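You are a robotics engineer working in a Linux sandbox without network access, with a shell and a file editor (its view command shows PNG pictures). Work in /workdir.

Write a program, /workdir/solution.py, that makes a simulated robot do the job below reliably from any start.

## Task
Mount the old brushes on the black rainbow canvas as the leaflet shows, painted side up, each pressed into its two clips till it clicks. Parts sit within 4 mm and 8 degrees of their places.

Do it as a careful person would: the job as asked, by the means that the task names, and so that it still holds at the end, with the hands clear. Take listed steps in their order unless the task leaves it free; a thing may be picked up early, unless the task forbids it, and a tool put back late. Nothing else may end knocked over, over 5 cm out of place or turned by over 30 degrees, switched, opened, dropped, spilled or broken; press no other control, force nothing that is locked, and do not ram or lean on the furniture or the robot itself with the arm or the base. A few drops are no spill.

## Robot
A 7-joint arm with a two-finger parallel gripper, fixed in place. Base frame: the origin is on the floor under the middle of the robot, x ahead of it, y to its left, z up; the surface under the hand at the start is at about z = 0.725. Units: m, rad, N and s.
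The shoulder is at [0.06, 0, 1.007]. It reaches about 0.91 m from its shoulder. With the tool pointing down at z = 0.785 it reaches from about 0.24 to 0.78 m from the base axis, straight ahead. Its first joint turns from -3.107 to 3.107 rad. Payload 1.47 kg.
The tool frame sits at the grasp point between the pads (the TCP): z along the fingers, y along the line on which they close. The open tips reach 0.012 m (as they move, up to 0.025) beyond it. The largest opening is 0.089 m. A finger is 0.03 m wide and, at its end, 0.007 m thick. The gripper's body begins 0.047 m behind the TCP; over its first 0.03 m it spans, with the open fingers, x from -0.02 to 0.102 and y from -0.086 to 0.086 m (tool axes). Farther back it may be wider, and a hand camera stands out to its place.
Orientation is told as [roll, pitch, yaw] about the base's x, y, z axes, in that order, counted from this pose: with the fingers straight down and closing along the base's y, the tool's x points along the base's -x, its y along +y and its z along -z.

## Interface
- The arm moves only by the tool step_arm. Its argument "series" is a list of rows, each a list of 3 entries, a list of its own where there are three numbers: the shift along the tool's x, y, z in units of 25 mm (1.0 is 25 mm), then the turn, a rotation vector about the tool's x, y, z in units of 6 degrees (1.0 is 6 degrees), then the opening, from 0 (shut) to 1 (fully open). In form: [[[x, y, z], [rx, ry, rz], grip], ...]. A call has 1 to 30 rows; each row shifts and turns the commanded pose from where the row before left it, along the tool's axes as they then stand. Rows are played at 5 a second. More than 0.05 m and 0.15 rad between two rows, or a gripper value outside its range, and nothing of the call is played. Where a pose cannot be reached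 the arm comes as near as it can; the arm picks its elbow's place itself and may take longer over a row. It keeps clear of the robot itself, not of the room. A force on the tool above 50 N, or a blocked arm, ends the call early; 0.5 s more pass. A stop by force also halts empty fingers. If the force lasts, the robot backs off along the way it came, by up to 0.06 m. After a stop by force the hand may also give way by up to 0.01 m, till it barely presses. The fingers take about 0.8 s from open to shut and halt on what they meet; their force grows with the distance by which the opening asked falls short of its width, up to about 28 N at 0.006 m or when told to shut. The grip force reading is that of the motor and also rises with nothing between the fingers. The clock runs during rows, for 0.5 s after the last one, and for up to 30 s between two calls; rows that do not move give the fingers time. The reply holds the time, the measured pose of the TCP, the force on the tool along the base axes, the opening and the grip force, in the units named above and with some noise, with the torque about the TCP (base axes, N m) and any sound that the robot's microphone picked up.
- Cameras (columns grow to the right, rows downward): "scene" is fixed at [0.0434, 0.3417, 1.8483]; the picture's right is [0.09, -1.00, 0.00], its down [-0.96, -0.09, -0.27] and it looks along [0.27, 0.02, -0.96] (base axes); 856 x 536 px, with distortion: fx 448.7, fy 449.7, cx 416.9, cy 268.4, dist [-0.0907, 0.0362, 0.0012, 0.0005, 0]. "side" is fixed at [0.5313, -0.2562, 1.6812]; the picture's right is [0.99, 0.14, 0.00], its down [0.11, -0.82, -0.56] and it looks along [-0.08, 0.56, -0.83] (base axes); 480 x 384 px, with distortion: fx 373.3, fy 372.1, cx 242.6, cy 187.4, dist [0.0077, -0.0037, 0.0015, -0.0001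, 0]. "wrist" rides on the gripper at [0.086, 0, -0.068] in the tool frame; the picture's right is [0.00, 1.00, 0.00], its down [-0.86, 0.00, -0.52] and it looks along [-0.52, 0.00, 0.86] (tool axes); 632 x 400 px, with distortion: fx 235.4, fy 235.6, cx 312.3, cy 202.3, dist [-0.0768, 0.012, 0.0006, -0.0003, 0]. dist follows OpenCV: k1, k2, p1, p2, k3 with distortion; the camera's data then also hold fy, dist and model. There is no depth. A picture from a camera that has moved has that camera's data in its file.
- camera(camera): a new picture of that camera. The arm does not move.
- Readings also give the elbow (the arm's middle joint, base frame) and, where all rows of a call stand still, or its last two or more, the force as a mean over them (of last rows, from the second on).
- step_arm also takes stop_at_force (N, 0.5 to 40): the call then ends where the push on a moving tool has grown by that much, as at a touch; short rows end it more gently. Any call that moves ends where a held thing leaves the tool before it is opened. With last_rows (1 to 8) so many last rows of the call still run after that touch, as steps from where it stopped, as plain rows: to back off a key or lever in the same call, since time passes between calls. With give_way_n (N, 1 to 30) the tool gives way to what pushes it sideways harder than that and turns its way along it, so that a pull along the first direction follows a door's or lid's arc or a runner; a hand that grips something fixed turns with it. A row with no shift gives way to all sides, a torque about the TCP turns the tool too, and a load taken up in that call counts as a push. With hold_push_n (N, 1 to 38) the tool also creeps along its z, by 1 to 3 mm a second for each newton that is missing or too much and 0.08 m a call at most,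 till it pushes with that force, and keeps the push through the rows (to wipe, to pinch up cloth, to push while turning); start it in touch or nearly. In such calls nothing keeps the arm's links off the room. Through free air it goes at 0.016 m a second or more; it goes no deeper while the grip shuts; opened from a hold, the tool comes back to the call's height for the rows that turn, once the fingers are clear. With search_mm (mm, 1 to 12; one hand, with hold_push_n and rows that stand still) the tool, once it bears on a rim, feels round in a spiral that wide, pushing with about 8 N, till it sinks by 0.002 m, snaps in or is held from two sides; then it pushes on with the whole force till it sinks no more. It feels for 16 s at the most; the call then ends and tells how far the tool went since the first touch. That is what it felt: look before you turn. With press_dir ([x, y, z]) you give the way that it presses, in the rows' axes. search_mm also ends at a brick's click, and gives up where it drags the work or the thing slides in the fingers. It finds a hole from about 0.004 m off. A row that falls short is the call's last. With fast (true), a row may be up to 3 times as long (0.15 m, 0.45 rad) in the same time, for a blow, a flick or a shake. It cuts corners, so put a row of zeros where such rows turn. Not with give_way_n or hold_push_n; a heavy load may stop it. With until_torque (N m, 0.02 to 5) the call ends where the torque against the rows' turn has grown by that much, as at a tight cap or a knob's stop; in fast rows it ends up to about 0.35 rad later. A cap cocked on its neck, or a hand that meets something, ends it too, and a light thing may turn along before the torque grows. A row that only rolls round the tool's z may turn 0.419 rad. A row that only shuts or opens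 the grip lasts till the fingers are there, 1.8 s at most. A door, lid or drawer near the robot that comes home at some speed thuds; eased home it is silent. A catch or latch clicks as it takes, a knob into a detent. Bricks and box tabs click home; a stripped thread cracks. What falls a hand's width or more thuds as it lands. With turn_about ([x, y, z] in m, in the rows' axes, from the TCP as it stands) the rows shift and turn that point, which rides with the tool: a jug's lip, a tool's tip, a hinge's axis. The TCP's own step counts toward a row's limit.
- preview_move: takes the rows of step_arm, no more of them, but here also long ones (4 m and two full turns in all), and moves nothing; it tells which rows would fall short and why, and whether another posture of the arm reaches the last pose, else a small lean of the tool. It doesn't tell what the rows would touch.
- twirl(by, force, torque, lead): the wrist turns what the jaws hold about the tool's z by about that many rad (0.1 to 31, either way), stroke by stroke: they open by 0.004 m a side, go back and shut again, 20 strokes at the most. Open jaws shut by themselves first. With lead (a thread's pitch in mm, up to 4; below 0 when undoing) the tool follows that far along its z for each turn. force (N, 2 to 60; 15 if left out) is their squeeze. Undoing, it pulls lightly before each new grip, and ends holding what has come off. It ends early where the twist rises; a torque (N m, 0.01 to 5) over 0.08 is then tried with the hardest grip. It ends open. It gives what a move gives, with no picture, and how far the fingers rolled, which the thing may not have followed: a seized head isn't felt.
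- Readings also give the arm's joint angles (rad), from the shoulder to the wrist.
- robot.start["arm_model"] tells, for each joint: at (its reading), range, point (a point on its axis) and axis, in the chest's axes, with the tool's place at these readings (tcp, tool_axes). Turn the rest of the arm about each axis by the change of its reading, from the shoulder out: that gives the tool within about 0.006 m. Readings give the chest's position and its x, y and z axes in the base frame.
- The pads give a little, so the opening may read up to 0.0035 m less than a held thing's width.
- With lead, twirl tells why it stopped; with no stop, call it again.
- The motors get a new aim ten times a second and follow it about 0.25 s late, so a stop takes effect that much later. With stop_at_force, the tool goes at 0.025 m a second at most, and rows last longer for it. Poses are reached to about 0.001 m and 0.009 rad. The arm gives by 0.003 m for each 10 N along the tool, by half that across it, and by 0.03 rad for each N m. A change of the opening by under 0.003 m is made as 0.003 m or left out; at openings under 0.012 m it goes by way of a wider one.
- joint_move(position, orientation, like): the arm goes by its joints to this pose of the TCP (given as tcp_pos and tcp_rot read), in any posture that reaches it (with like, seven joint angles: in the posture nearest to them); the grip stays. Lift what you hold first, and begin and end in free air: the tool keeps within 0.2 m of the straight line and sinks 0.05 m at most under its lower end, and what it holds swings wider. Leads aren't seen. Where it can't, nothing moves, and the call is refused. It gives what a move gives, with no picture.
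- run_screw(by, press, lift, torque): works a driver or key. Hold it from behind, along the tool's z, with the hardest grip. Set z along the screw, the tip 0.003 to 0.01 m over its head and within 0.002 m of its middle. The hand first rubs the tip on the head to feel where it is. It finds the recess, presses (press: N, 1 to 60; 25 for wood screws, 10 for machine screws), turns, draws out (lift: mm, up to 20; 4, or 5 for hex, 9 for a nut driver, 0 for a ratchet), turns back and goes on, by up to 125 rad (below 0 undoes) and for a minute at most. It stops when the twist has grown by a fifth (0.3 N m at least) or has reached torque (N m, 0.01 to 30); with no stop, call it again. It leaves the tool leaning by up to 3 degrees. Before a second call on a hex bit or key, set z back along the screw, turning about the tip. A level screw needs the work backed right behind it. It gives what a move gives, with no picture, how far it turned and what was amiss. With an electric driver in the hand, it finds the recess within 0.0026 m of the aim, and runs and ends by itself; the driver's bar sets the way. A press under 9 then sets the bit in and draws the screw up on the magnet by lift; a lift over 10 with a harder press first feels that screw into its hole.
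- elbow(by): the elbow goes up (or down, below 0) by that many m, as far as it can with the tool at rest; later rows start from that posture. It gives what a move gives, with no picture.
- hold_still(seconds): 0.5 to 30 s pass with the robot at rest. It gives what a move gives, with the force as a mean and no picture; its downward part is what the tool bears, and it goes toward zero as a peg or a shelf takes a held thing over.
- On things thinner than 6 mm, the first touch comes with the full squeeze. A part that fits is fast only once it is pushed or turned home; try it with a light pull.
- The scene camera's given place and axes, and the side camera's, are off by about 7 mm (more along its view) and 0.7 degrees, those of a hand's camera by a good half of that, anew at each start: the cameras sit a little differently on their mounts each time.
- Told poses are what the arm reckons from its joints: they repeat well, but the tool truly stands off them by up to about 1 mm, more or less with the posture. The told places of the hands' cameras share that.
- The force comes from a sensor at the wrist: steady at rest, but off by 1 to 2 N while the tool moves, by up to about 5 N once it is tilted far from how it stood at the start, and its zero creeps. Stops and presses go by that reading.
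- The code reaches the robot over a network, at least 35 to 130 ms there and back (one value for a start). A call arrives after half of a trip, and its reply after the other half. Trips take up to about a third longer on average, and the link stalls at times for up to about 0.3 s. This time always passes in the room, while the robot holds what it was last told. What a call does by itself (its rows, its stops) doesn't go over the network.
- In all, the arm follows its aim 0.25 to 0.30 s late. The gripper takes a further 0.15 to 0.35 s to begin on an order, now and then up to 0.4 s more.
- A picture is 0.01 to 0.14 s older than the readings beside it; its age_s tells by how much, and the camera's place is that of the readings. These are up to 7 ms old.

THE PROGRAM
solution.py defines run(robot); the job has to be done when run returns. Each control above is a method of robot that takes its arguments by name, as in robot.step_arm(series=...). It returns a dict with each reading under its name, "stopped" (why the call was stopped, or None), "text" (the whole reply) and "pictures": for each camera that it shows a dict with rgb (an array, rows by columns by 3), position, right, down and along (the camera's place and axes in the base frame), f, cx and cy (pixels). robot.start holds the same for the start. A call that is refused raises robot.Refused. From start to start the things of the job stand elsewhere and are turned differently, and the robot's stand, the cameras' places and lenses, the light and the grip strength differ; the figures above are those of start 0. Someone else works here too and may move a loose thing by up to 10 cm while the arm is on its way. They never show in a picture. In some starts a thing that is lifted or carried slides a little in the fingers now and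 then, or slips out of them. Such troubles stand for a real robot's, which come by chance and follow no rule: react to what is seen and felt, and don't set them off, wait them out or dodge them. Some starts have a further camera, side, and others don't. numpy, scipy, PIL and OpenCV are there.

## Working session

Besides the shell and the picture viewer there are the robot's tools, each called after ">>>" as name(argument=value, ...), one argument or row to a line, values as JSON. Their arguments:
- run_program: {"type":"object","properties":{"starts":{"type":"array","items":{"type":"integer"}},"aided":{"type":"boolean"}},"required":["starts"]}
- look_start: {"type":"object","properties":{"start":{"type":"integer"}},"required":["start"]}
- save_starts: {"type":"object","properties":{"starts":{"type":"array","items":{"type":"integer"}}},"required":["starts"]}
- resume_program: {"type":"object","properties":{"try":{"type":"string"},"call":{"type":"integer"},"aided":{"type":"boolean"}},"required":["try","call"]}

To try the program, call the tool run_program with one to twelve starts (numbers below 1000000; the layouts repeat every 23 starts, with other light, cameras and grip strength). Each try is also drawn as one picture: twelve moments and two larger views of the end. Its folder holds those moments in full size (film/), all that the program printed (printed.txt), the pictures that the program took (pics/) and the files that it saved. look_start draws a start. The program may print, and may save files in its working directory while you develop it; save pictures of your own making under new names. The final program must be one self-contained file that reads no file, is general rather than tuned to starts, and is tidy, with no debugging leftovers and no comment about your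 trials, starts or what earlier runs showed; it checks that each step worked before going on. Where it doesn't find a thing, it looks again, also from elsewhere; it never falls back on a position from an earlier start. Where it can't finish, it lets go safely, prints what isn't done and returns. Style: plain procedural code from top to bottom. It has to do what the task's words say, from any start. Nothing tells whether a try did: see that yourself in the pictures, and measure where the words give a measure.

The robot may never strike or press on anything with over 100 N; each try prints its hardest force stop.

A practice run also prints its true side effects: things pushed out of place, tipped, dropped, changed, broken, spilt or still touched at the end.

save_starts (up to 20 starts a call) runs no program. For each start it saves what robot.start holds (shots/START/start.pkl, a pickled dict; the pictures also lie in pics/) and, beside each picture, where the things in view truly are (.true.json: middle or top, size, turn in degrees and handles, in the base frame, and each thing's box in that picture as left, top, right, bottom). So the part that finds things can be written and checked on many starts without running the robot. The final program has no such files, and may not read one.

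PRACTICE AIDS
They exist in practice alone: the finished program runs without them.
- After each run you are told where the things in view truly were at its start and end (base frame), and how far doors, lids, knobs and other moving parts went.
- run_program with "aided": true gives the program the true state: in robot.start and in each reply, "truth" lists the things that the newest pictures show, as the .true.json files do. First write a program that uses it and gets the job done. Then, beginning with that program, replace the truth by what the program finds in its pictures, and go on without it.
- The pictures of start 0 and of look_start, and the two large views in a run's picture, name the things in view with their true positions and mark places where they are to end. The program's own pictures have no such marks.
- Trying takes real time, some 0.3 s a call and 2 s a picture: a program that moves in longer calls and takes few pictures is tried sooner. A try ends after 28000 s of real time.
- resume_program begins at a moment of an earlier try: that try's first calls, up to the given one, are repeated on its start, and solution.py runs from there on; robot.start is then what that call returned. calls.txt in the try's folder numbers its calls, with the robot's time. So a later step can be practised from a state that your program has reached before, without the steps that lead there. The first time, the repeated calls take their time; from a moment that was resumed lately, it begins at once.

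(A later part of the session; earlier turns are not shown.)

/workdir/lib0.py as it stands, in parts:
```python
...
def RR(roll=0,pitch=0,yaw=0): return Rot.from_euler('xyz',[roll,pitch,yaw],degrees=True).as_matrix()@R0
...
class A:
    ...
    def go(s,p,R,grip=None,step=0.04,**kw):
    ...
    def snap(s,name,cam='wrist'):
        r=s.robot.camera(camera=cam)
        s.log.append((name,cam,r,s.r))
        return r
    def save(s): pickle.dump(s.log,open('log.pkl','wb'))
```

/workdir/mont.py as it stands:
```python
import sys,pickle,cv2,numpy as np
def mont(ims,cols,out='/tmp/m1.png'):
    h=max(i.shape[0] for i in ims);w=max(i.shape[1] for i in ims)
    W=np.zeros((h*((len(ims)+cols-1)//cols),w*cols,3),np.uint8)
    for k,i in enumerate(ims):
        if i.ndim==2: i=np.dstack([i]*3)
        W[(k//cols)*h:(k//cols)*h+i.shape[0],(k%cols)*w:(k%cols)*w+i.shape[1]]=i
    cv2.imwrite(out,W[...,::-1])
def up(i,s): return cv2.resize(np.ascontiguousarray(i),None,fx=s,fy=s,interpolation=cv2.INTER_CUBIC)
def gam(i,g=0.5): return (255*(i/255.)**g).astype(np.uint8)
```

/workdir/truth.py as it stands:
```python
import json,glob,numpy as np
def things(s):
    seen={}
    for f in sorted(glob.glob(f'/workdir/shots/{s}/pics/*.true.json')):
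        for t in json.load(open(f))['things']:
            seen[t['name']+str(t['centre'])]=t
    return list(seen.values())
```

View /tmp/m1.png

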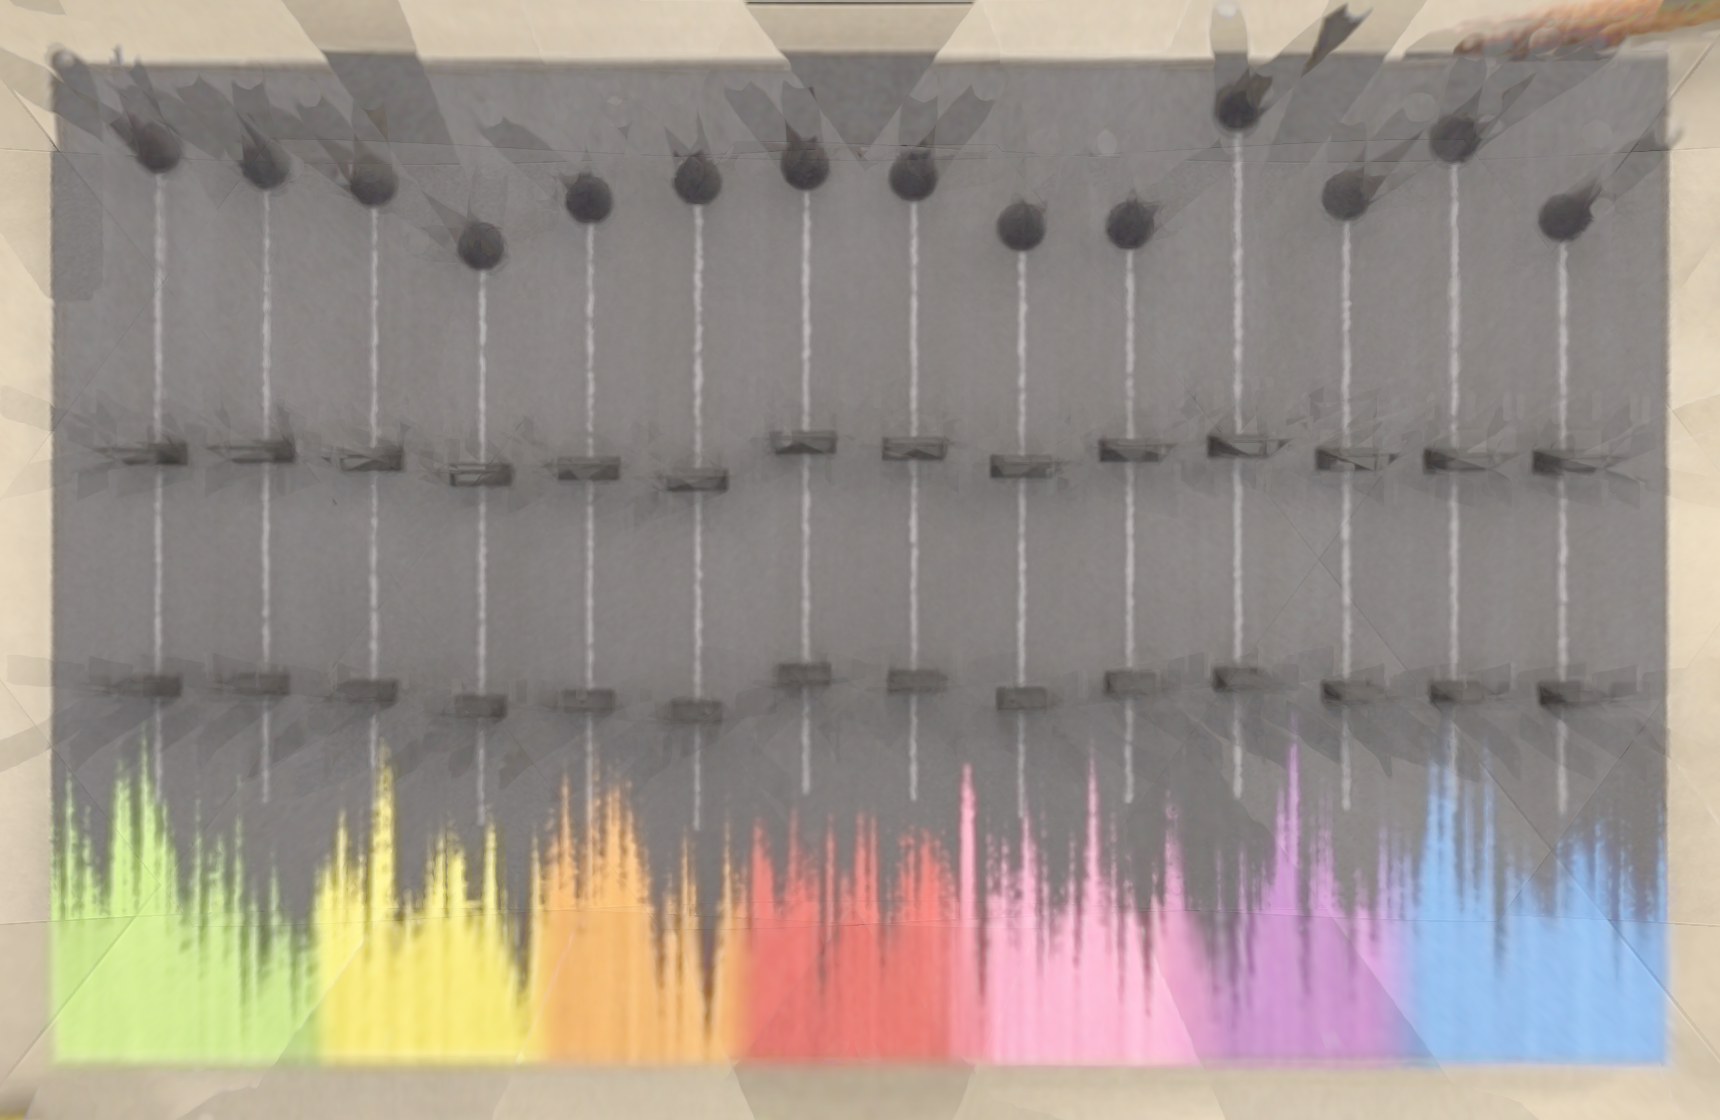

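```bash
cd /workdir; cat > kin.py <<'EOF'
def rodr(v):
    return cv2.Rodrigues(np.asarray(v,float))[0]
class Kin:
    def __init__(s,start):
        m=start['arm_model'];s.at=np.array(m['at']);s.rng=np.array(m['range']);s.pt=np.array(m['point']);s.ax=np.array(m['axis'])
        s.ax/=np.linalg.norm(s.ax,axis=1,keepdims=True)
        s.tcp=np.array(m['tcp']);s.R=np.array(m['tool_axes']).T;s.c=np.array(start['chest position'])
    def fk(s,q):
        R=np.eye(3);t=s.c.copy();A=[];P=[]
        for i in range(7):
            A.append(R@s.ax[i]);P.append(R@s.pt[i]+t)
            Ri=rodr(s.ax[i]*(q[i]-s.at[i]))
            t=t+R@(s.pt[i]-Ri@s.pt[i]);R=R@Ri
        return R@s.tcp+t,R@s.R,np.array(A),np.array(P)
    def ik(s,p,R,q=None,free=(0,1,3,4,5,6)):
        if q is None:
            th=np.arctan2(p[1],p[0]-0.06);psi=np.arctan2(R[1,0],R[0,0])
            q=[th,0.4,0,1.8,0,0.9,(th-psi+np.pi)%(2*np.pi)-np.pi]
        q=np.array(q,float);free=list(free)
        for it in range(60):
            a,Ra,A,P=s.fk(q)
            e=np.r_[p-a,0.3*cv2.Rodrigues(R@Ra.T)[0].ravel()]
            if np.linalg.norm(e)<1e-4:break
            J=np.r_[np.cross(A,a-P).T,0.3*A.T][:,free]
            dq=J.T@np.linalg.solve(J@J.T+1e-4*np.eye(6),e)
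            q[free]+=dq*min(1,0.4/abs(dq).max())
            q[:6]=np.clip(q[:6],s.rng[:6,0],s.rng[:6,1])
        return q,np.linalg.norm(e)
EOF
cat > reach.py <<'EOF'
from geo import *
from truth import *
exec(open('kin.py').read())
for s in range(23):
    st=pickle.load(open(f'shots/{s}/start.pkl','rb'));K=Kin(st)
    if s==0:
        print(K.fk([0]*7)[0],K.fk([0]*7)[3])
        for r in (0.22,0.24,0.26,0.3,0.7,0.74,0.76,0.78,0.79,0.8):
            for z in (0.75,0.77,0.85,0.95): print(r,z,*K.ik(np.array([r,0,z]),RR(0,0,180)))
    for t in things(s):
        if not t['name'].endswith('brush'):continue
        a=np.radians(t['yaw']);h=np.array([-np.sin(a),np.cos(a),0]);c=np.array(t['centre'])
        rad=np.array([c[0]-0.06,c[1],0]);rr=np.linalg.norm(rad);rad/=rr
        for lean in range(0,50,2):
            R=rodr(np.cross(rad,[0,0,1])*np.radians(lean))@np.array([h,np.cross([0,0,-1],h),[0,0,-1]]).T
            q,e=K.ik(c-R[:,2]*0.019,R)
            if e<1e-3 and q[3]>0.55:break
        if lean or abs(q[6])>2.7 or q[3]>3: print(s,t['name'],'r %.3f'%rr,'lean',lean,'ang to radial %.0f'%np.degrees(np.arccos(h@rad)),q.round(2))
EOF
python3 reach.py
```

```text
[-0.041   0.      1.8894] [[ 0.0601  0.0001  1.007 ]
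 [ 0.0601  0.0001  1.007 ]
 [ 0.0601  0.0001  1.3   ]
 [ 0.1126  0.0001  1.3   ]
 [ 0.0351  0.0001  1.6426]
 [ 0.0351  0.0001  1.6426]
 [-0.0409  0.0001  1.7397]]
0.22 0.75 [-0.0002 -0.9202  0.      3.1591 -0.0002  0.6757 -0.0002] 0.1490100890313766
0.22 0.77 [-0.0002 -1.1124  0.      3.1591 -0.0001  0.8794 -0.0002] 0.13757878093433176
0.22 0.85 [-0.0001 -1.2715  0.      3.1591 -0.0001  1.2156 -0.0002] 0.023009223018154796
0.22 0.95 [-0.0001 -1.2642  0.      2.9109 -0.0001  1.4949 -0.0002] 6.962447983043894e-05
0.24 0.75 [-0.0001 -0.519   0.      3.1591 -0.0002  0.3897 -0.0002] 0.07536569072503828
0.24 0.77 [-0.0001 -0.7091  0.      3.1591 -0.0001  0.5809 -0.0002] 0.07351491078961166
0.24 0.85 [-0.0001 -1.0854  0.      3.1476 -0.0001  1.0793 -0.0002] 7.908801014977136e-06
0.24 0.95 [-0.     -1.1532  0.      2.881  -0.0001  1.4139 -0.0001] 7.467266674097252e-06
0.26 0.75 [-0.0001 -0.3616  0.      3.1591 -0.0001  0.3103 -0.0001] 0.022912614501951926
0.26 0.77 [-0.0001 -0.5228  0.      3.1591 -0.0001  0.4715 -0.0001] 0.022720822030717094
0.26 0.85 [-0.0001 -0.9289  0.      3.0942 -0.0001  0.9763 -0.0001] 2.369225615468669e-06
0.26 0.95 [-0.     -1.0465  0.      2.8465 -0.0001  1.3415 -0.0001] 8.094801902481655e-05
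0.3 0.75 [-0.0001 -0.1943  0.      3.0563 -0.0001  0.2796 -0.0001] 3.886070079131778e-06
0.3 0.77 [-0.0001 -0.3163  0.      3.0564 -0.0001  0.4015 -0.0001] 3.4537899770045166e-06
0.3 0.85 [-0.     -0.6766  0.      2.9802 -0.0001  0.8381 -0.0001] 4.481013833945998e-06
0.3 0.95 [-0.     -0.846   0.      2.7642 -0.0001  1.2234 -0.0001] 1.66708739133528e-05
0.7 0.75 [ 0.0001  0.8453  0.      1.4384  0.      0.858  -0.0001] 1.4358422343064713e-05
0.7 0.77 [ 0.0001  0.8098  0.      1.4384  0.      0.8934 -0.0001] 9.909831150157768e-06
0.7 0.85 [ 0.0001  0.6941  0.      1.3936  0.      1.054  -0.0001] 2.8329532610308726e-06
0.7 0.95 [ 0.0001  0.6206  0.      1.2243 -0.      1.2967 -0.0001] 4.1265583702630676e-05
0.74 0.75 [ 0.0001  1.0024  0.      1.151   0.      0.9882 -0.0001] 3.309475733772864e-06
0.74 0.77 [ 0.0001  0.9692  0.      1.1511  0.      1.0213 -0.0001] 2.4034062022383127e-06
0.74 0.85 [ 0.0001  0.8693  0.      1.0935  0.      1.1788 -0.0001] 4.773264418642003e-06
0.74 0.95 [ 0.0001  0.8469  0.      0.8467 -0.      1.4479 -0.0001] 9.165322070976803e-05
0.76 0.75 [ 0.0001  1.107   0.      0.9584  0.      1.0762 -0.0001] 3.4650546134444534e-05
0.76 0.77 [ 0.0001  1.0749  0.      0.9584  0.      1.1082 -0.0001] 2.8098242428926388e-05
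0.76 0.85 [ 0.0001  0.9891  0.      0.8824  0.      1.2701 -0.0001] 5.957165256362742e-05
0.76 0.95 [ 0.      1.0976  0.      0.4011  0.      1.6377 -0.0001] 0.00241416597855651
0.78 0.75 [ 0.      1.2749  0.      0.6483  0.      1.2184 -0.0001] 1.854752457261322e-05
0.78 0.77 [ 0.      1.2438  0.      0.6484  0.      1.2494 -0.0001] 1.630716087502332e-05
0.78 0.85 [ 0.      1.2553  0.      0.3995  0.      1.4849 -0.0001] 0.0009074312073799568
0.78 0.95 [ 0.      1.2152  0.      0.2     0.      1.7178 -0.0001] 0.02355095981754932
0.79 0.75 [ 0.      1.361   0.      0.49    0.      1.2856 -0.0001] 0.004677077919660407
0.79 0.77 [ 0.      1.3308  0.      0.4892  0.      1.3165 -0.0001] 0.004642889718544176
0.79 0.85 [ 0.      1.2976  0.      0.3257  0.      1.5148 -0.0001] 0.014286222433987954
0.79 0.95 [ 0.      1.2194  0.      0.2     0.      1.7104 -0.0001] 0.03237447051330036
0.8 0.75 [ 0.      1.5144  0.      0.2065  0.      1.4149 -0.0001] 0.017145238474936358
0.8 0.77 [ 0.      1.4878  0.      0.2     0.      1.4479 -0.0001] 0.0169439541731044
0.8 0.85 [ 0.      1.3679  0.      0.2     0.      1.5656 -0.0001] 0.022369852762880837
0.8 0.95 [ 0.      1.2235  0.      0.2     0.      1.7031 -0.0001] 0.04121084849919719
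0 pointed orange brush r 0.728 lean 2 ang to radial 78 [0.23 1.23 0.   0.69 0.   1.19 1.37]
0 pointed purple brush r 0.768 lean 12 ang to radial 99 [ 0.38  1.25  0.    0.75  0.    0.93 -1.73]
0 pointed blue brush r 0.763 lean 10 ang to radial 66 [ 1.31  1.25  0.    0.69  0.    1.03 -1.15]
1 flat green brush r 0.231 lean 0 ang to radial 54 [ 0.56 -0.23  0.    3.09  0.    0.28 -0.94]
1 pointed orange brush r 0.742 lean 6 ang to radial 4 [-0.64  1.22  0.    0.75  0.    1.07  0.06]
2 pointed orange brush r 0.751 lean 8 ang to radial 44 [-0.66  1.21  0.    0.76 -0.    1.04  0.77]
2 flat red brush r 0.200 lean 48 ang to radial 99 [ 0.22  2.06  0.    3.16  0.14 -1.66  2.02]
2 pointed purple brush r 0.791 lean 16 ang to radial 140 [-0.65  1.36  0.    0.58 -0.    0.92 -2.45]
3 flat red brush r 0.752 lean 8 ang to radial 132 [ 1.38  1.25  0.    0.73 -0.    1.02  2.3 ]
4 pointed orange brush r 0.730 lean 2 ang to radial 57 [ 0.15  1.26  0.    0.63 -0.    1.21  1.  ]
4 flat pink brush r 0.809 lean 22 ang to radial 70 [ 0.18  1.32  0.    0.7  -0.    0.73  1.23]
4 pointed blue brush r 0.758 lean 8 ang to radial 44 [ 1.21  1.33  0.    0.58 -0.    1.09  0.77]
5 flat orange brush r 0.758 lean 8 ang to radial 66 [ 0.53  1.33  0.    0.59 -0.    1.09 -1.15]
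6 pointed orange brush r 0.737 lean 4 ang to radial 40 [-0.69  1.28  0.    0.67 -0.    1.13  0.69]
7 pointed red brush r 0.550 lean 0 ang to radial 159 [ 0.99  0.56  0.    1.91 -0.    0.67  2.77]
7 pointed pink brush r 0.385 lean 0 ang to radial 159 [-0.95  0.14  0.    2.56  0.    0.44 -2.77]
8 pointed orange brush r 0.781 lean 14 ang to radial 56 [ 0.22  1.32  0.    0.65 -0.    0.93  0.97]
8 pointed purple brush r 0.746 lean 6 ang to radial 54 [0.21 1.28 0.   0.66 0.   1.09 0.94]
9 pointed orange brush r 0.809 lean 22 ang to radial 72 [-0.71  1.32  0.    0.7   0.    0.74  1.26]
10 pointed yellow brush r 0.731 lean 2 ang to radial 128 [ 0.11  1.29  0.    0.61 -0.    1.21 -2.24]
10 pointed orange brush r 0.769 lean 12 ang to radial 142 [ 0.27  1.26  0.    0.74 -0.    0.93 -2.47]
11 flat pink brush r 0.779 lean 14 ang to radial 87 [0.35 1.29 0.   0.69 0.   0.91 1.52]
11 pointed blue brush r 0.758 lean 8 ang to radial 61 [ 1.33  1.3   0.    0.58  0.    1.12 -1.06]
12 pointed orange brush r 0.787 lean 16 ang to radial 168 [ 0.18  1.28  0.    0.7   0.    0.88 -2.93]
13 pointed orange brush r 0.777 lean 14 ang to radial 73 [0.35 1.27 0.   0.73 0.   0.89 1.27]
13 flat orange brush r 0.819 lean 24 ang to radial 119 [1.27 1.37 0.   0.62 0.   0.73 2.08]
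13 pointed pink brush r 0.484 lean 0 ang to radial 161 [-0.05  0.42  0.    2.19  0.    0.53 -2.81]
13 pointed blue brush r 0.759 lean 8 ang to radial 40 [ 1.34  1.3   0.    0.58  0.    1.12 -0.7 ]
14 flat green brush r 0.249 lean 0 ang to radial 85 [ 0.15 -0.17  0.    3.03  0.    0.28 -1.49]
14 flat purple brush r 0.749 lean 6 ang to radial 40 [-0.48  1.32  0.    0.59  0.    1.13  0.69]
15 pointed green brush r 0.753 lean 8 ang to radial 44 [ 1.33  1.26  0.    0.71  0.    1.03 -0.77]
15 pointed orange brush r 0.757 lean 8 ang to radial 35 [ 0.38  1.31  0.    0.61 -0.    1.08 -0.61]
15 flat pink brush r 0.747 lean 6 ang to radial 153 [ 0.25  1.29  0.    0.64 -0.    1.1   2.66]
16 pointed orange brush r 0.795 lean 18 ang to radial 58 [ 0.22  1.31  0.    0.7  -0.    0.83  1.01]
16 pointed purple brush r 0.777 lean 14 ang to radial 127 [ 0.16  1.27  0.    0.74  0.    0.89 -2.22]
16 pointed blue brush r 0.759 lean 10 ang to radial 102 [ 1.2   1.24  0.    0.76 -0.    0.97  1.78]
17 pointed orange brush r 0.740 lean 4 ang to radial 41 [-0.55  1.3   0.    0.61 -0.    1.16 -0.71]
17 flat orange brush r 0.754 lean 8 ang to radial 114 [ 0.67  1.27  0.    0.7  -0.    1.03 -1.99]
17 pointed blue brush r 0.761 lean 10 ang to radial 148 [ 0.49  1.25  0.    0.73 -0.    0.99 -2.59]
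18 pointed yellow brush r 0.197 lean 48 ang to radial 87 [-0.19  2.06  0.    3.16 -0.03 -1.66  1.45]
18 pointed orange brush r 0.640 lean 0 ang to radial 175 [-0.31  0.84  0.    1.44  0.    0.86  3.06]
18 pointed blue brush r 0.811 lean 22 ang to radial 122 [ 0.71  1.35  0.    0.65  0.    0.76 -2.13]
19 flat orange brush r 0.793 lean 18 ang to radial 12 [ 0.48  1.29  0.    0.73 -0.    0.81 -0.2 ]
19 flat purple brush r 0.750 lean 8 ang to radial 51 [-0.43  1.24  0.    0.76  0.    1.01  0.9 ]
20 pointed orange brush r 0.736 lean 4 ang to radial 49 [-0.67  1.23  0.    0.69 -0.    1.15  0.86]
20 pointed pink brush r 0.577 lean 0 ang to radial 162 [-1.11  0.65  0.    1.78 -0.    0.7  -2.83]
21 flat orange brush r 0.723 lean 2 ang to radial 29 [ 0.55  1.22  0.    0.76 -0.    1.13 -0.5 ]
```

```bash
cd /workdir; cat > ex3.py <<'EOF'
PEG=np.array([103,99.25,94.5,78.75,90.25,95,98.75,96,83.5,83.75,113.75,91,105.5,86])/1000
CLIP=np.array([26.75,27.5,25.5,21.5,23,20.25,29.5,28,23.5,27.5,28.5,25.25,25.25,24.75])/1000
def find(r,name): 
    return [t for t in r['truth'] if t['name']==name]
def Rh(h): h=np.array(h,float);return np.array([h,np.cross([0,0,-1],h),[0,0,-1]]).T
def brief(r): return [l for l in r['text'].split('\n') if not l.startswith(('chest','elbow','joint'))]
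def run(robot):
    a=A(robot)
    a.r=robot.joint_move(position=[0.40,0.035,1.0],orientation=[0,0,np.pi],like=[0,0,0,1.9,0,1.3,0])
    T=a.snap('c','scene')
    i=1;name='pointed green brush'
    t=find(T,name)[0];c=np.array(t['centre']);y=np.radians(t['yaw']);h=np.array([-np.sin(y),np.cos(y),0]);L=t['size'][1]
    G=0.09
    g=c+h*(L/2-G)
    a.go(g+[0,0,0.12],Rh(h));a.snap('above')
    a.go(g+[0,0,0.06],Rh(h),grip=0.3);a.snap('above')
    a.go(g+[0,0,0.0195],Rh(h),step=0.015);a.snap('at')
    a.r=robot.step_arm(series=[[[0,0,0],[0,0,0],0]]);a.grip=0;print(brief(a.r));a.snap('shut')
    a.go(g+[0,0,0.1],Rh(h));print(find(a.snap('lift'),name))
    v=np.array([1.,0,0]);u=np.array([0,-1.,0])
    tip=np.array([0.435,0.035,0.743])+u*(i-6.5)*0.027+v*(PEG[i]-0.006)
    p=tip-v*G
    a.go(p+[0,0,0.10],Rh(v));print(find(a.snap('over'),name))
    for z in np.r_[0.05,0.044,0.041,0.038,0.036,0.034,0.032,0.030,0.028,0.026,0.024,0.022]:
        a.go(p+[0,0,z],Rh(v),step=0.02);print(brief(a.r));print(find(a.snap('down'),name))
        if abs(a.r['ft_force'][2])>35 or a.r['stopped']:break
    a.r=robot.step_arm(series=[[[0,0,0],[0,0,0],0.2]]);a.grip=0.2;print(brief(a.r));a.snap('open')
    a.go(p+[0,0,0.10],Rh(v));print(find(a.snap('over'),name))
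    a.save()
EOF
cat lib0.py ex3.py > solution.py
```

```text
(no output)
```

>>> run_program(
  starts=[22],
  aided=true,
)

```text
start 22: the program ran to its end; ended at 29 s after 42 calls; force stops 0; side effects: none; picture: runs/005_start22/film.png
truly, at the start (base frame, m): black rainbow canvas middle [0.435, 0.035, 0.744], turned -90.0 degrees; flat green brush middle [0.339, 0.438, 0.747], turned -162.0 degrees; pointed green brush middle [0.448, 0.409, 0.749], turned 7.0 degrees; flat yellow brush middle [0.26, 0.349, 0.731], turned 2.0 degrees; pointed yellow brush middle [0.409, -0.286, 0.749], turned -174.0 degrees; pointed orange brush middle [0.586, -0.223, 0.743], turned 3.0 degrees; flat orange brush middle [0.582, 0.453, 0.749], turned 9.0 degrees; flat red brush middle [0.494, 0.416, 0.749], turned 7.0 degrees; pointed red brush middle [0.403, 0.402, 0.749], turned 7.0 degrees; flat pink brush middle [0.532, -0.292, 0.749], turned 180.0 degrees; pointed pink brush middle [0.302, -0.288, 0.749], turned 180.0 degrees; pointed purple brush middle [0.486, -0.302, 0.749], turned 180.0 degrees; flat purple brush middle [0.639, -0.323, 0.731], turned -8.0 degrees; pointed blue brush middle [0.655, 0.364, 0.731], turned -169.0 degrees; flat blue brush middle [0.263, -0.352, 0.731], turned 178.0 degrees; brush picture leaflet middle [0.719, 0.035, 0.858], turned -90.0 degrees
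truly, at the end (base frame, m): black rainbow canvas middle [0.435, 0.035, 0.744], turned -90.0 degrees; flat green brush middle [0.339, 0.438, 0.747], turned -162.0 degrees; pointed green brush middle [0.432, 0.183, 0.758], turned -90.0 degrees; flat yellow brush middle [0.26, 0.349, 0.731], turned 2.0 degrees; pointed yellow brush middle [0.409, -0.286, 0.749], turned -174.0 degrees; pointed orange brush middle [0.586, -0.223, 0.743], turned 3.0 degrees; flat orange brush middle [0.582, 0.453, 0.749], turned 9.0 degrees; flat red brush middle [0.494, 0.416, 0.749], turned 7.0 degrees; pointed red brush middle [0.403, 0.402, 0.749], turned 7.0 degrees; flat pink brush middle [0.532, -0.292, 0.749], turned 180.0 degrees; pointed pink brush middle [0.302, -0.288, 0.749], turned 180.0 degrees; pointed purple brush middle [0.486, -0.302, 0.749], turned 180.0 degrees; flat purple brush middle [0.639, -0.323, 0.731], turned -8.0 degrees; pointed blue brush middle [0.655, 0.364, 0.731], turned -169.0 degrees; flat blue brush middle [0.263, -0.352, 0.731], turned 178.0 degrees; brush rest middle [0.448, 0.414, 0.735], turned -83.0 degrees
6  4.9 ] [-0.2291 -0.5157  0.0223] None [-5.7, -2.2, 22.0] 0.0119 [0.351, 0.202, 0.099, 2.433, -0.056, 0.504, 0.497] []
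['t: 23.5', 'tcp_pos: [0.439, 0.1841, 0.7759]', 'tcp_rot: [0.004, 0.009, 3.142]', 'ft_force: [-5.7, -2.2, 22.0]', 'moment: [-0.06, 0.14, -0.02]', 'gripper_width: 0.0119', 'grip_force: 27.9']
[{'name': 'pointed green brush', 'centre': [0.432, 0.184, 0.758], 'size': [0.012, 0.194, 0.012], 'yaw': -90.0, 'tilt': 1, 'foot_top_z': [0.75, 0.765]}]
go [0.4383 0.1835 0.769 ] err [1.65 0.2  1.4 ] [ 0.4011 -0.2291  0.0241] None [-3.4, -1.2, 22.9] 0.0115 [0.339, 0.22, 0.105, 2.429, -0.04, 0.487, 0.478] []
['t: 24.4', 'tcp_pos: [0.4399, 0.1837, 0.7704]', 'tcp_rot: [-0.007, 0.004, 3.142]', 'ft_force: [-3.4, -1.2, 22.9]', 'moment: [-0.05, 0.06, -0.02]', 'gripper_width: 0.0115', 'grip_force: 27.8']
[{'name': 'pointed green brush', 'centre': [0.432, 0.184, 0.758], 'size': [0.012, 0.194, 0.012], 'yaw': -90.0, 'tilt': 1, 'foot_top_z': [0.75, 0.765]}]
go [0.4383 0.1835 0.767 ] err [2.05 0.5  1.5 ] [ 0.0001 -0.2865  0.0233] None [-1.7, -2.0, 24.3] 0.0115 [0.347, 0.227, 0.099, 2.428, -0.054, 0.485, 0.492] []
['t: 25.2', 'tcp_pos: [0.4403, 0.184, 0.7685]', 'tcp_rot: [0.0, 0.005, 3.142]', 'ft_force: [-1.7, -2.0, 24.3]', 'moment: [0.04, 0.11, -0.02]', 'gripper_width: 0.0115', 'grip_force: 28.0']
[{'name': 'pointed green brush', 'centre': [0.432, 0.184, 0.758], 'size': [0.012, 0.194, 0.012], 'yaw': -90.0, 'tilt': 1, 'foot_top_z': [0.75, 0.765]}]
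go [0.4383 0.1835 0.765 ] err [2.05 0.4  3.4 ] [ 0.1146 -0.2865  0.0236] None [-0.1, -1.7, 28.7] 0.0115 [0.346, 0.227, 0.101, 2.429, -0.051, 0.482, 0.489] []
['t: 26.1', 'tcp_pos: [0.4403, 0.1839, 0.7684]', 'tcp_rot: [-0.002, 0.005, 3.142]', 'ft_force: [-0.1, -1.7, 28.7]', 'moment: [-0.1, 0.12, 0.06]', 'gripper_width: 0.0115', 'grip_force: 28.0']
[{'name': 'pointed green brush', 'centre': [0.432, 0.184, 0.758], 'size': [0.012, 0.194, 0.012], 'yaw': -90.0, 'tilt': 1, 'foot_top_z': [0.75, 0.765]}]
['t: 28.4', 'tcp_pos: [0.4399, 0.1838, 0.7687]', 'tcp_rot: [-0.002, 0.005, 3.142]', 'ft_force: [0.1, 0.0, 0.1]', 'mean force: [0.07, -0.21, 0.22]', 'moment: [0.01, 0.02, 0.01]', 'gripper_width: 0.0176', 'grip_force: 0.0']
go [0.4383 0.1835 0.843 ] err [ -6.75  -2.1  -17.3 ] [-0.5154  1.3179 -0.0174] None [0.6, -0.2, -0.1] 0.0176 [0.337, 0.065, 0.115, 2.414, -0.007, 0.689, 0.459] []
[{'name': 'pointed green brush', 'centre': [0.432, 0.183, 0.758], 'size': [0.012, 0.194, 0.012], 'yaw': -90.0, 'tilt': 1, 'foot_top_z': [0.75, 0.766]}]
```

```bash
cd /workdir; cut -c1-260 runs/005_start22/printed.txt | grep -v "^go" ; python3 -c "
from mont import *
L=pickle.load(open('runs/005_start22/log.pkl','rb'))
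I=[l[2]['pictures']['wrist']['rgb'] for l in L[1:]]
print([l[0] for l in L[1:]])
mont([gam(I[k],.7) for k in (0,1,2,3,4,5,6,10,-3,-2,-1)],3)
"
```

```text
['t: 11.1', 'tcp_pos: [0.4477, 0.4163, 0.768]', 'tcp_rot: [0.003, 0.0, -1.447]', 'ft_force: [0.3, 0.1, 0.2]', 'mean force: [0.28, 0.08, 0.12]', 'moment: [-0.03, 0.04, 0.01]', 'gripper_width: 0.0119', 'grip_force: 27.8']
[{'name': 'pointed green brush', 'centre': [0.448, 0.409, 0.83], 'size': [0.012, 0.194, 0.012], 'yaw': 7.0, 'tilt': 0, 'foot_top_z': [0.824, 0.837]}]
[{'name': 'pointed green brush', 'centre': [0.432, 0.183, 0.825], 'size': [0.012, 0.194, 0.012], 'yaw': -90.0, 'tilt': 0, 'foot_top_z': [0.818, 0.831]}]
['t: 16.8', 'tcp_pos: [0.4379, 0.1842, 0.7937]', 'tcp_rot: [0.0, 0.002, 3.142]', 'ft_force: [-0.1, 0.2, 0.0]', 'moment: [-0.03, -0.02, 0.02]', 'gripper_width: 0.0119', 'grip_force: 28.1']
[{'name': 'pointed green brush', 'centre': [0.431, 0.184, 0.775], 'size': [0.012, 0.194, 0.012], 'yaw': -90.0, 'tilt': 0, 'foot_top_z': [0.769, 0.781]}]
['t: 17.6', 'tcp_pos: [0.4379, 0.1831, 0.7868]', 'tcp_rot: [0.0, 0.002, 3.142]', 'ft_force: [0.1, -0.2, -0.2]', 'moment: [0.03, 0.01, 0.02]', 'gripper_width: 0.0119', 'grip_force: 27.7']
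[{'name': 'pointed green brush', 'centre': [0.431, 0.183, 0.768], 'size': [0.012, 0.194, 0.012], 'yaw': -90.0, 'tilt': 0, 'foot_top_z': [0.762, 0.774]}]
['t: 18.5', 'tcp_pos: [0.4389, 0.1836, 0.7846]', 'tcp_rot: [0.0, 0.002, -3.142]', 'ft_force: [-0.3, 0.0, -0.5]', 'moment: [-0.02, -0.05, 0.0]', 'gripper_width: 0.0119', 'grip_force: 28.2']
[{'name': 'pointed green brush', 'centre': [0.433, 0.183, 0.765], 'size': [0.012, 0.194, 0.012], 'yaw': -90.0, 'tilt': 0, 'foot_top_z': [0.759, 0.771]}]
['t: 19.3', 'tcp_pos: [0.4381, 0.1833, 0.78]', 'tcp_rot: [-0.001, -0.007, 3.141]', 'ft_force: [0.1, -0.1, -0.4]', 'moment: [0.01, 0.01, 0.01]', 'gripper_width: 0.0119', 'grip_force: 28.0']
[{'name': 'pointed green brush', 'centre': [0.431, 0.183, 0.761], 'size': [0.012, 0.194, 0.012], 'yaw': -90.0, 'tilt': 0, 'foot_top_z': [0.754, 0.768]}]
['t: 20.2', 'tcp_pos: [0.4377, 0.1834, 0.7797]', 'tcp_rot: [0.0, 0.002, 3.142]', 'ft_force: [0.1, 0.1, 0.3]', 'moment: [-0.01, 0.02, 0.0]', 'gripper_width: 0.0119', 'grip_force: 27.9']
[{'name': 'pointed green brush', 'centre': [0.431, 0.183, 0.761], 'size': [0.012, 0.194, 0.012], 'yaw': -90.0, 'tilt': 0, 'foot_top_z': [0.755, 0.767]}]
['t: 21.0', 'tcp_pos: [0.4388, 0.184, 0.7771]', 'tcp_rot: [0.0, 0.0, -3.142]', 'ft_force: [-0.4, -0.1, 1.4]', 'moment: [-0.04, 0.04, 0.03]', 'gripper_width: 0.0119', 'grip_force: 27.7']
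[{'name': 'pointed green brush', 'centre': [0.432, 0.184, 0.758], 'size': [0.012, 0.194, 0.012], 'yaw': -90.0, 'tilt': 0, 'foot_top_z': [0.752, 0.764]}]
['t: 21.9', 'tcp_pos: [0.4389, 0.1838, 0.777]', 'tcp_rot: [-0.002, 0.0, 3.142]', 'ft_force: [-0.9, 0.9, 3.8]', 'moment: [-0.04, 0.13, -0.01]', 'gripper_width: 0.0119', 'grip_force: 27.8']
[{'name': 'pointed green brush', 'centre': [0.432, 0.183, 0.758], 'size': [0.012, 0.194, 0.012], 'yaw': -90.0, 'tilt': 0, 'foot_top_z': [0.752, 0.764]}]
['t: 22.7', 'tcp_pos: [0.4391, 0.184, 0.7761]', 'tcp_rot: [-0.002, -0.002, 3.142]', 'ft_force: [-2.8, -0.9, 11.9]', 'moment: [-0.05, 0.27, 0.01]', 'gripper_width: 0.0119', 'grip_force: 28.2']
[{'name': 'pointed green brush', 'centre': [0.432, 0.184, 0.758], 'size': [0.012, 0.194, 0.012], 'yaw': -90.0, 'tilt': 1, 'foot_top_z': [0.75, 0.765]}]
['t: 23.5', 'tcp_pos: [0.439, 0.1841, 0.7759]', 'tcp_rot: [0.004, 0.009, 3.142]', 'ft_force: [-5.7, -2.2, 22.0]', 'moment: [-0.06, 0.14, -0.02]', 'gripper_width: 0.0119', 'grip_force: 27.9']
[{'name': 'pointed green brush', 'centre': [0.432, 0.184, 0.758], 'size': [0.012, 0.194, 0.012], 'yaw': -90.0, 'tilt': 1, 'foot_top_z': [0.75, 0.765]}]
['t: 24.4', 'tcp_pos: [0.4399, 0.1837, 0.7704]', 'tcp_rot: [-0.007, 0.004, 3.142]', 'ft_force: [-3.4, -1.2, 22.9]', 'moment: [-0.05, 0.06, -0.02]', 'gripper_width: 0.0115', 'grip_force: 27.8']
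[{'name': 'pointed green brush', 'centre': [0.432, 0.184, 0.758], 'size': [0.012, 0.194, 0.012], 'yaw': -90.0, 'tilt': 1, 'foot_top_z': [0.75, 0.765]}]
['t: 25.2', 'tcp_pos: [0.4403, 0.184, 0.7685]', 'tcp_rot: [0.0, 0.005, 3.142]', 'ft_force: [-1.7, -2.0, 24.3]', 'moment: [0.04, 0.11, -0.02]', 'gripper_width: 0.0115', 'grip_force: 28.0']
[{'name': 'pointed green brush', 'centre': [0.432, 0.184, 0.758], 'size': [0.012, 0.194, 0.012], 'yaw': -90.0, 'tilt': 1, 'foot_top_z': [0.75, 0.765]}]
['t: 26.1', 'tcp_pos: [0.4403, 0.1839, 0.7684]', 'tcp_rot: [-0.002, 0.005, 3.142]', 'ft_force: [-0.1, -1.7, 28.7]', 'moment: [-0.1, 0.12, 0.06]', 'gripper_width: 0.0115', 'grip_force: 28.0']
[{'name': 'pointed green brush', 'centre': [0.432, 0.184, 0.758], 'size': [0.012, 0.194, 0.012], 'yaw': -90.0, 'tilt': 1, 'foot_top_z': [0.75, 0.765]}]
['t: 28.4', 'tcp_pos: [0.4399, 0.1838, 0.7687]', 'tcp_rot: [-0.002, 0.005, 3.142]', 'ft_force: [0.1, 0.0, 0.1]', 'mean force: [0.07, -0.21, 0.22]', 'moment: [0.01, 0.02, 0.01]', 'gripper_width: 0.0176', 'grip_force: 0.0']
[{'name': 'pointed green brush', 'centre': [0.432, 0.183, 0.758], 'size': [0.012, 0.194, 0.012], 'yaw': -90.0, 'tilt': 1, 'foot_top_z': [0.75, 0.766]}]
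['above', 'above', 'at', 'shut', 'lift', 'over', 'down', 'down', 'down', 'down', 'down', 'down', 'down', 'down', 'down', 'down', 'down', 'down', 'open', 'over']
```

View /tmp/m1.png

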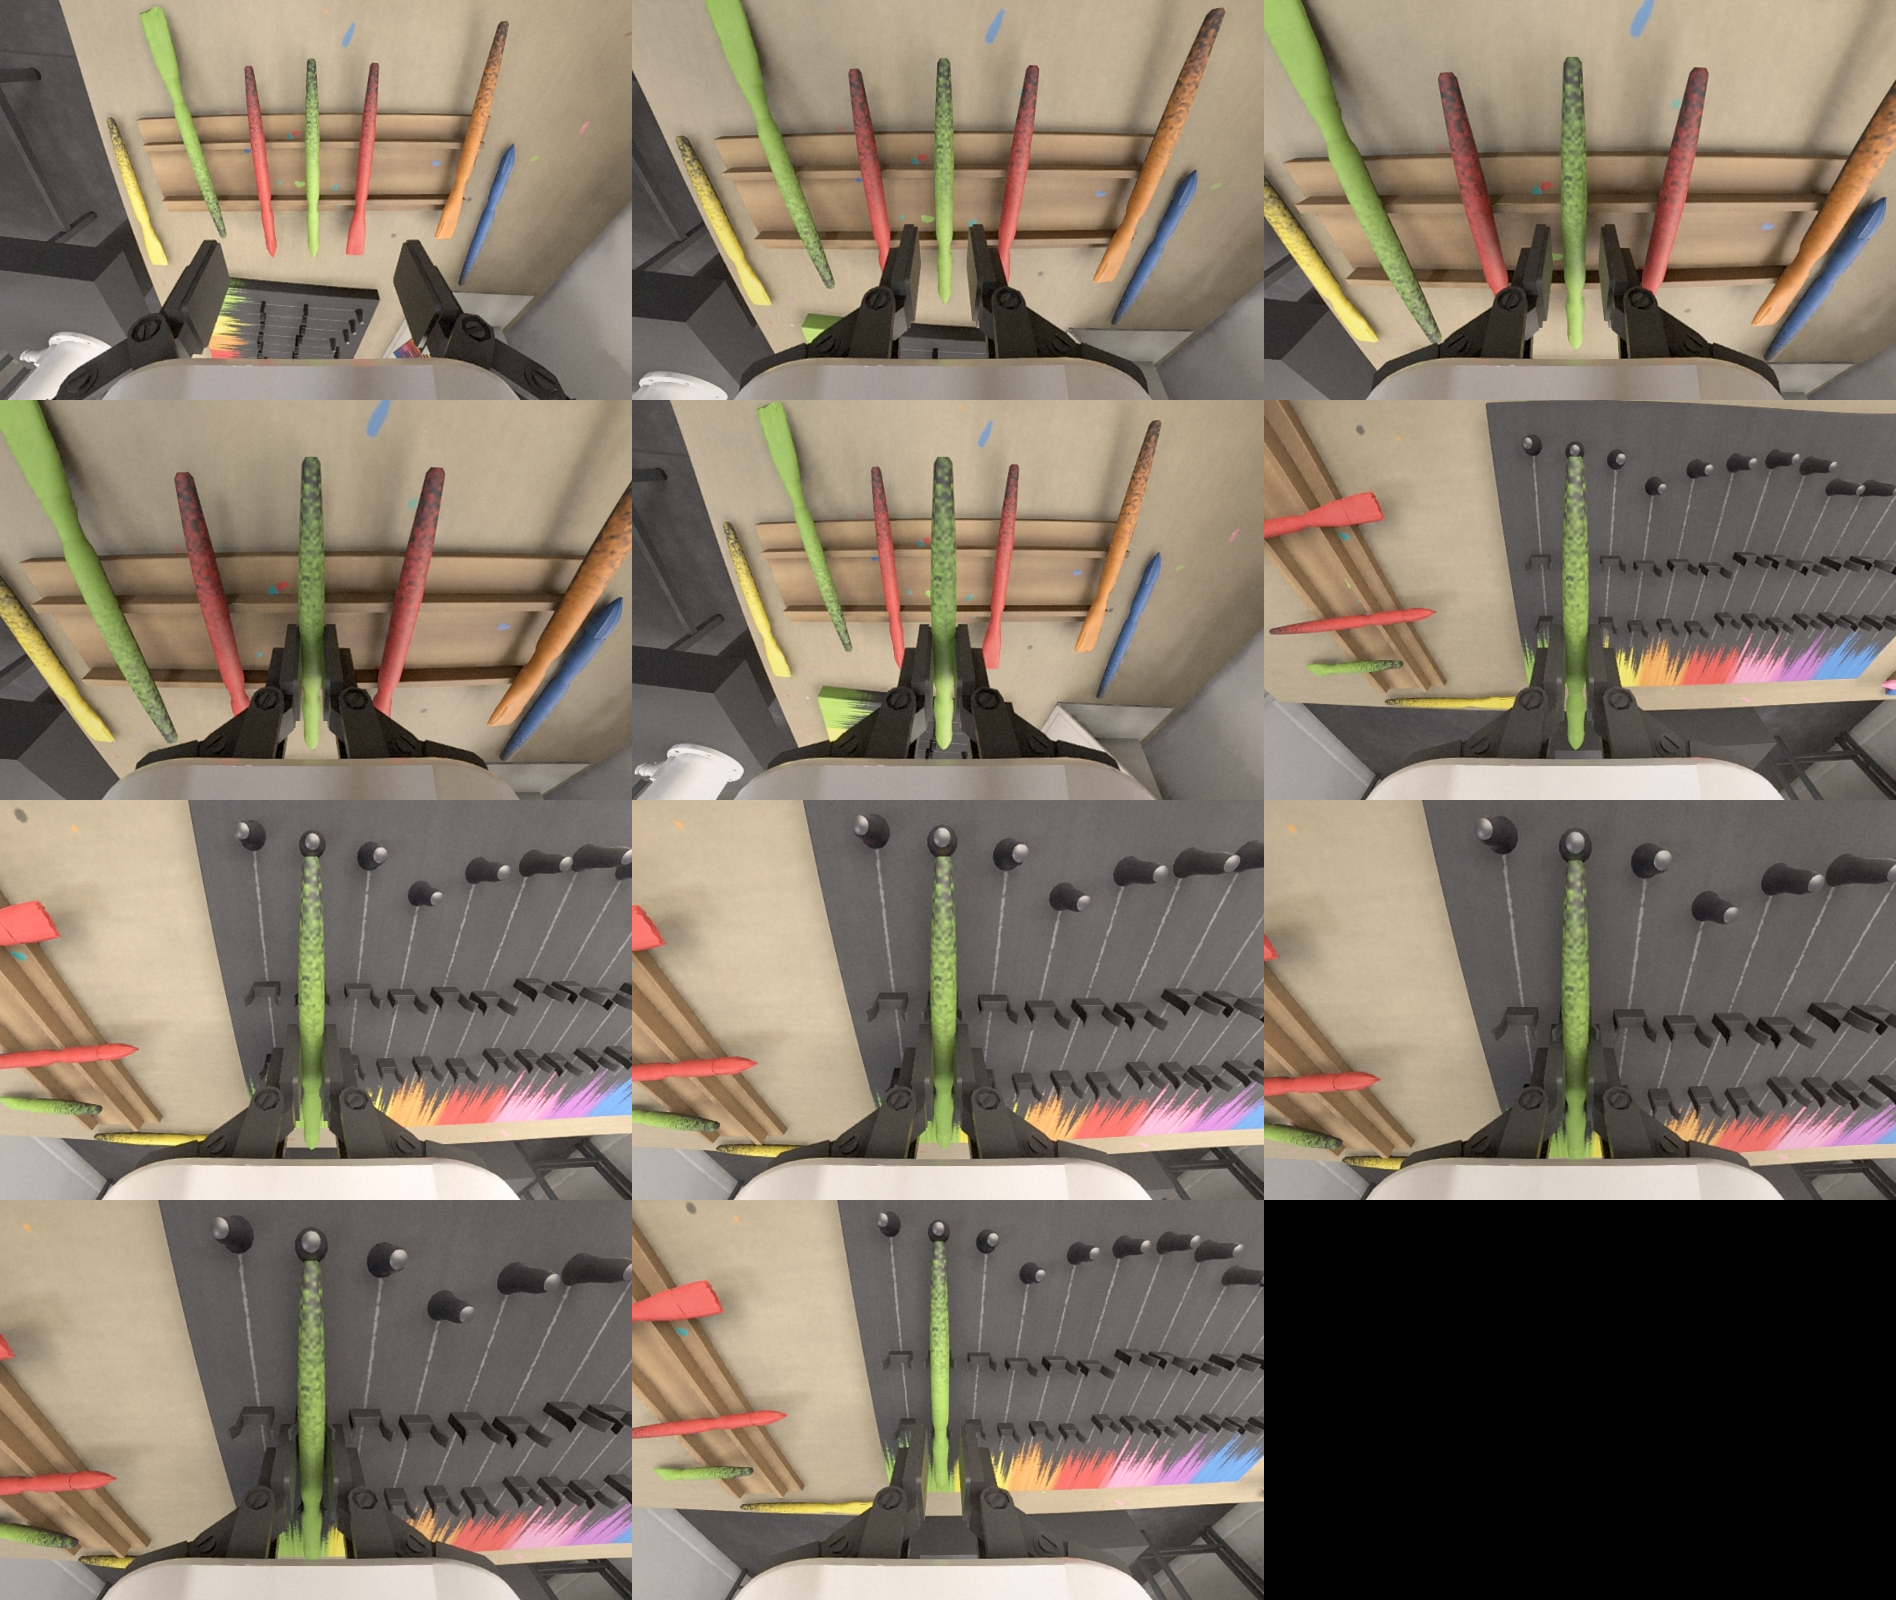

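```bash
cd /workdir; cut -c1-150 runs/005_start22/printed.txt | grep "^go" ; python3 -c "
from geo import *
L=pickle.load(open('runs/005_start22/log.pkl','rb'))
for l in L[-3:]: print(l[3]['text']); print(l[2]['pictures']['wrist']['position'])
"
```

```text
go [0.4471 0.4159 0.869 ] err [ 0.6531 -0.2478 -0.8   ] [-0.2754  0.3709 -0.3089] None [0.4, -0.1, -0.1] 0.0889 [0.49, 0.461, 0.384, 1.754, -0.201, 0.
go [0.4471 0.4159 0.809 ] err [-0.2469 -0.2478  0.2   ] [ 0.0211 -0.1706  0.093 ] None [-0.1, -0.3, -0.2] 0.0263 [0.506, 0.545, 0.358, 1.812, -0.253, 
go [0.4471 0.4159 0.7685] err [ 0.7531  0.3522 -0.5   ] [ 0.0211 -0.1706  0.093 ] None [0.3, 0.2, 0.5] 0.0263 [0.524, 0.625, 0.332, 1.817, -0.288, 0.7
go [0.4471 0.4159 0.849 ] err [-0.2469 -0.6478  0.2   ] [0.1495 0.1917 0.0933] None [0.0, 0.3, -0.5] 0.0119 [0.483, 0.482, 0.386, 1.785, -0.215, 0.916
go [0.4383 0.1835 0.843 ] err [ 0.25 -0.1   0.2 ] [-0.0001 -0.1146 -0.0913] None [0.3, 0.4, -0.4] 0.0119 [0.342, 0.031, 0.11, 2.398, -0.007, 0.712, 0.
go [0.4383 0.1835 0.793 ] err [-0.35  0.7   0.7 ] [ 0.     -0.1146  0.0233] None [-0.1, 0.2, 0.0] 0.0119 [0.344, 0.152, 0.108, 2.429, -0.033, 0.56, 0.
go [0.4383 0.1835 0.787 ] err [-0.35 -0.4  -0.2 ] [ 0.     -0.1146  0.0233] None [0.1, -0.2, -0.2] 0.0119 [0.342, 0.169, 0.106, 2.431, -0.037, 0.541, 
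go [0.4383 0.1835 0.784 ] err [0.65 0.1  0.6 ] [-0.     -0.1146 -0.0233] None [-0.3, 0.0, -0.5] 0.0119 [0.344, 0.18, 0.105, 2.428, -0.038, 0.534, 0.48
go [0.4383 0.1835 0.781 ] err [-0.15 -0.2  -1.  ] [ 0.0574  0.4011 -0.0342] None [0.1, -0.1, -0.4] 0.0119 [0.34, 0.192, 0.106, 2.426, -0.031, 0.531, 0
go [0.4383 0.1835 0.779 ] err [-0.55 -0.1   0.7 ] [ 0.     -0.1146  0.0233] None [0.1, 0.1, 0.3] 0.0119 [0.346, 0.188, 0.105, 2.435, -0.042, 0.52, 0.4
go [0.4383 0.1835 0.777 ] err [0.55 0.5  0.1 ] [ 0.      0.     -0.0233] None [-0.4, -0.1, 1.4] 0.0119 [0.346, 0.199, 0.103, 2.429, -0.044, 0.515, 0.4
go [0.4383 0.1835 0.775 ] err [0.65 0.3  2.  ] [0.1146 0.     0.0233] None [-0.9, 0.9, 3.8] 0.0119 [0.342, 0.199, 0.105, 2.429, -0.04, 0.515, 0.48] []
go [0.4383 0.1835 0.773 ] err [0.85 0.5  3.1 ] [0.1146 0.1146 0.0232] None [-2.8, -0.9, 11.9] 0.0119 [0.342, 0.202, 0.105, 2.428, -0.04, 0.513, 0.48] 
go [0.4383 0.1835 0.771 ] err [0.75 0.6  4.9 ] [-0.2291 -0.5157  0.0223] None [-5.7, -2.2, 22.0] 0.0119 [0.351, 0.202, 0.099, 2.433, -0.056, 0.504, 0.
go [0.4383 0.1835 0.769 ] err [1.65 0.2  1.4 ] [ 0.4011 -0.2291  0.0241] None [-3.4, -1.2, 22.9] 0.0115 [0.339, 0.22, 0.105, 2.429, -0.04, 0.487, 0.47
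go [0.4383 0.1835 0.767 ] err [2.05 0.5  1.5 ] [ 0.0001 -0.2865  0.0233] None [-1.7, -2.0, 24.3] 0.0115 [0.347, 0.227, 0.099, 2.428, -0.054, 0.485, 0.
go [0.4383 0.1835 0.765 ] err [2.05 0.4  3.4 ] [ 0.1146 -0.2865  0.0236] None [-0.1, -1.7, 28.7] 0.0115 [0.346, 0.227, 0.101, 2.429, -0.051, 0.482, 0.
go [0.4383 0.1835 0.843 ] err [ -6.75  -2.1  -17.3 ] [-0.5154  1.3179 -0.0174] None [0.6, -0.2, -0.1] 0.0176 [0.337, 0.065, 0.115, 2.414, -0.007, 0.68
t: 26.1
tcp_pos: [0.4403, 0.1839, 0.7684]
tcp_rot: [-0.002, 0.005, 3.142]
ft_force: [-0.1, -1.7, 28.7]
moment: [-0.1, 0.12, 0.06]
gripper_width: 0.0115
grip_force: 28.0
joint angles: [0.346, 0.227, 0.101, 2.429, -0.051, 0.482, 0.489]
elbow: [0.1679, 0.0439, 1.2809]
joints allow a turn about the tool's z of: [3.316, -4.189]
chest position: [-0.0004, -0.0001, 1.0069]
chest axes: [[1.0, 0.0, 0.0004], [0.0, 1.0, 0.0002], [-0.0004, -0.0002, 1.0]]
[0.5266 0.1842 0.836 ]
t: 28.4
tcp_pos: [0.4399, 0.1838, 0.7687]
tcp_rot: [-0.002, 0.005, 3.142]
ft_force: [0.1, 0.0, 0.1]
mean force: [0.07, -0.21, 0.22]
moment: [0.01, 0.02, 0.01]
gripper_width: 0.0176
grip_force: 0.0
joint angles: [0.344, 0.223, 0.101, 2.431, -0.049, 0.483, 0.487]
elbow: [0.1669, 0.0439, 1.2811]
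joints allow a turn about the tool's z of: [3.316, -4.189]
chest position: [0.0, 0.0001, 1.0069]
chest axes: [[1.0, 0.0, 0.0], [0.0, 1.0, 0.0], [0.0, 0.0, 1.0]]
[0.5264 0.1842 0.8362]
t: 29.4
tcp_pos: [0.4315, 0.1814, 0.8257]
tcp_rot: [0.009, -0.023, -3.142]
ft_force: [0.6, -0.2, -0.1]
moment: [0.01, 0.08, 0.01]
gripper_width: 0.0176
grip_force: 0.0
joint angles: [0.337, 0.065, 0.115, 2.414, -0.007, 0.689, 0.459]
elbow: [0.1248, 0.029, 1.2961]
joints allow a turn about the tool's z of: [2.618, -3.491]
chest position: [0.0, 0.0001, 1.0069]
chest axes: [[1.0, 0.0, 0.0], [0.0, 1.0, 0.0], [0.0, 0.0, 1.0]]
[0.5202 0.1831 0.8916]
```

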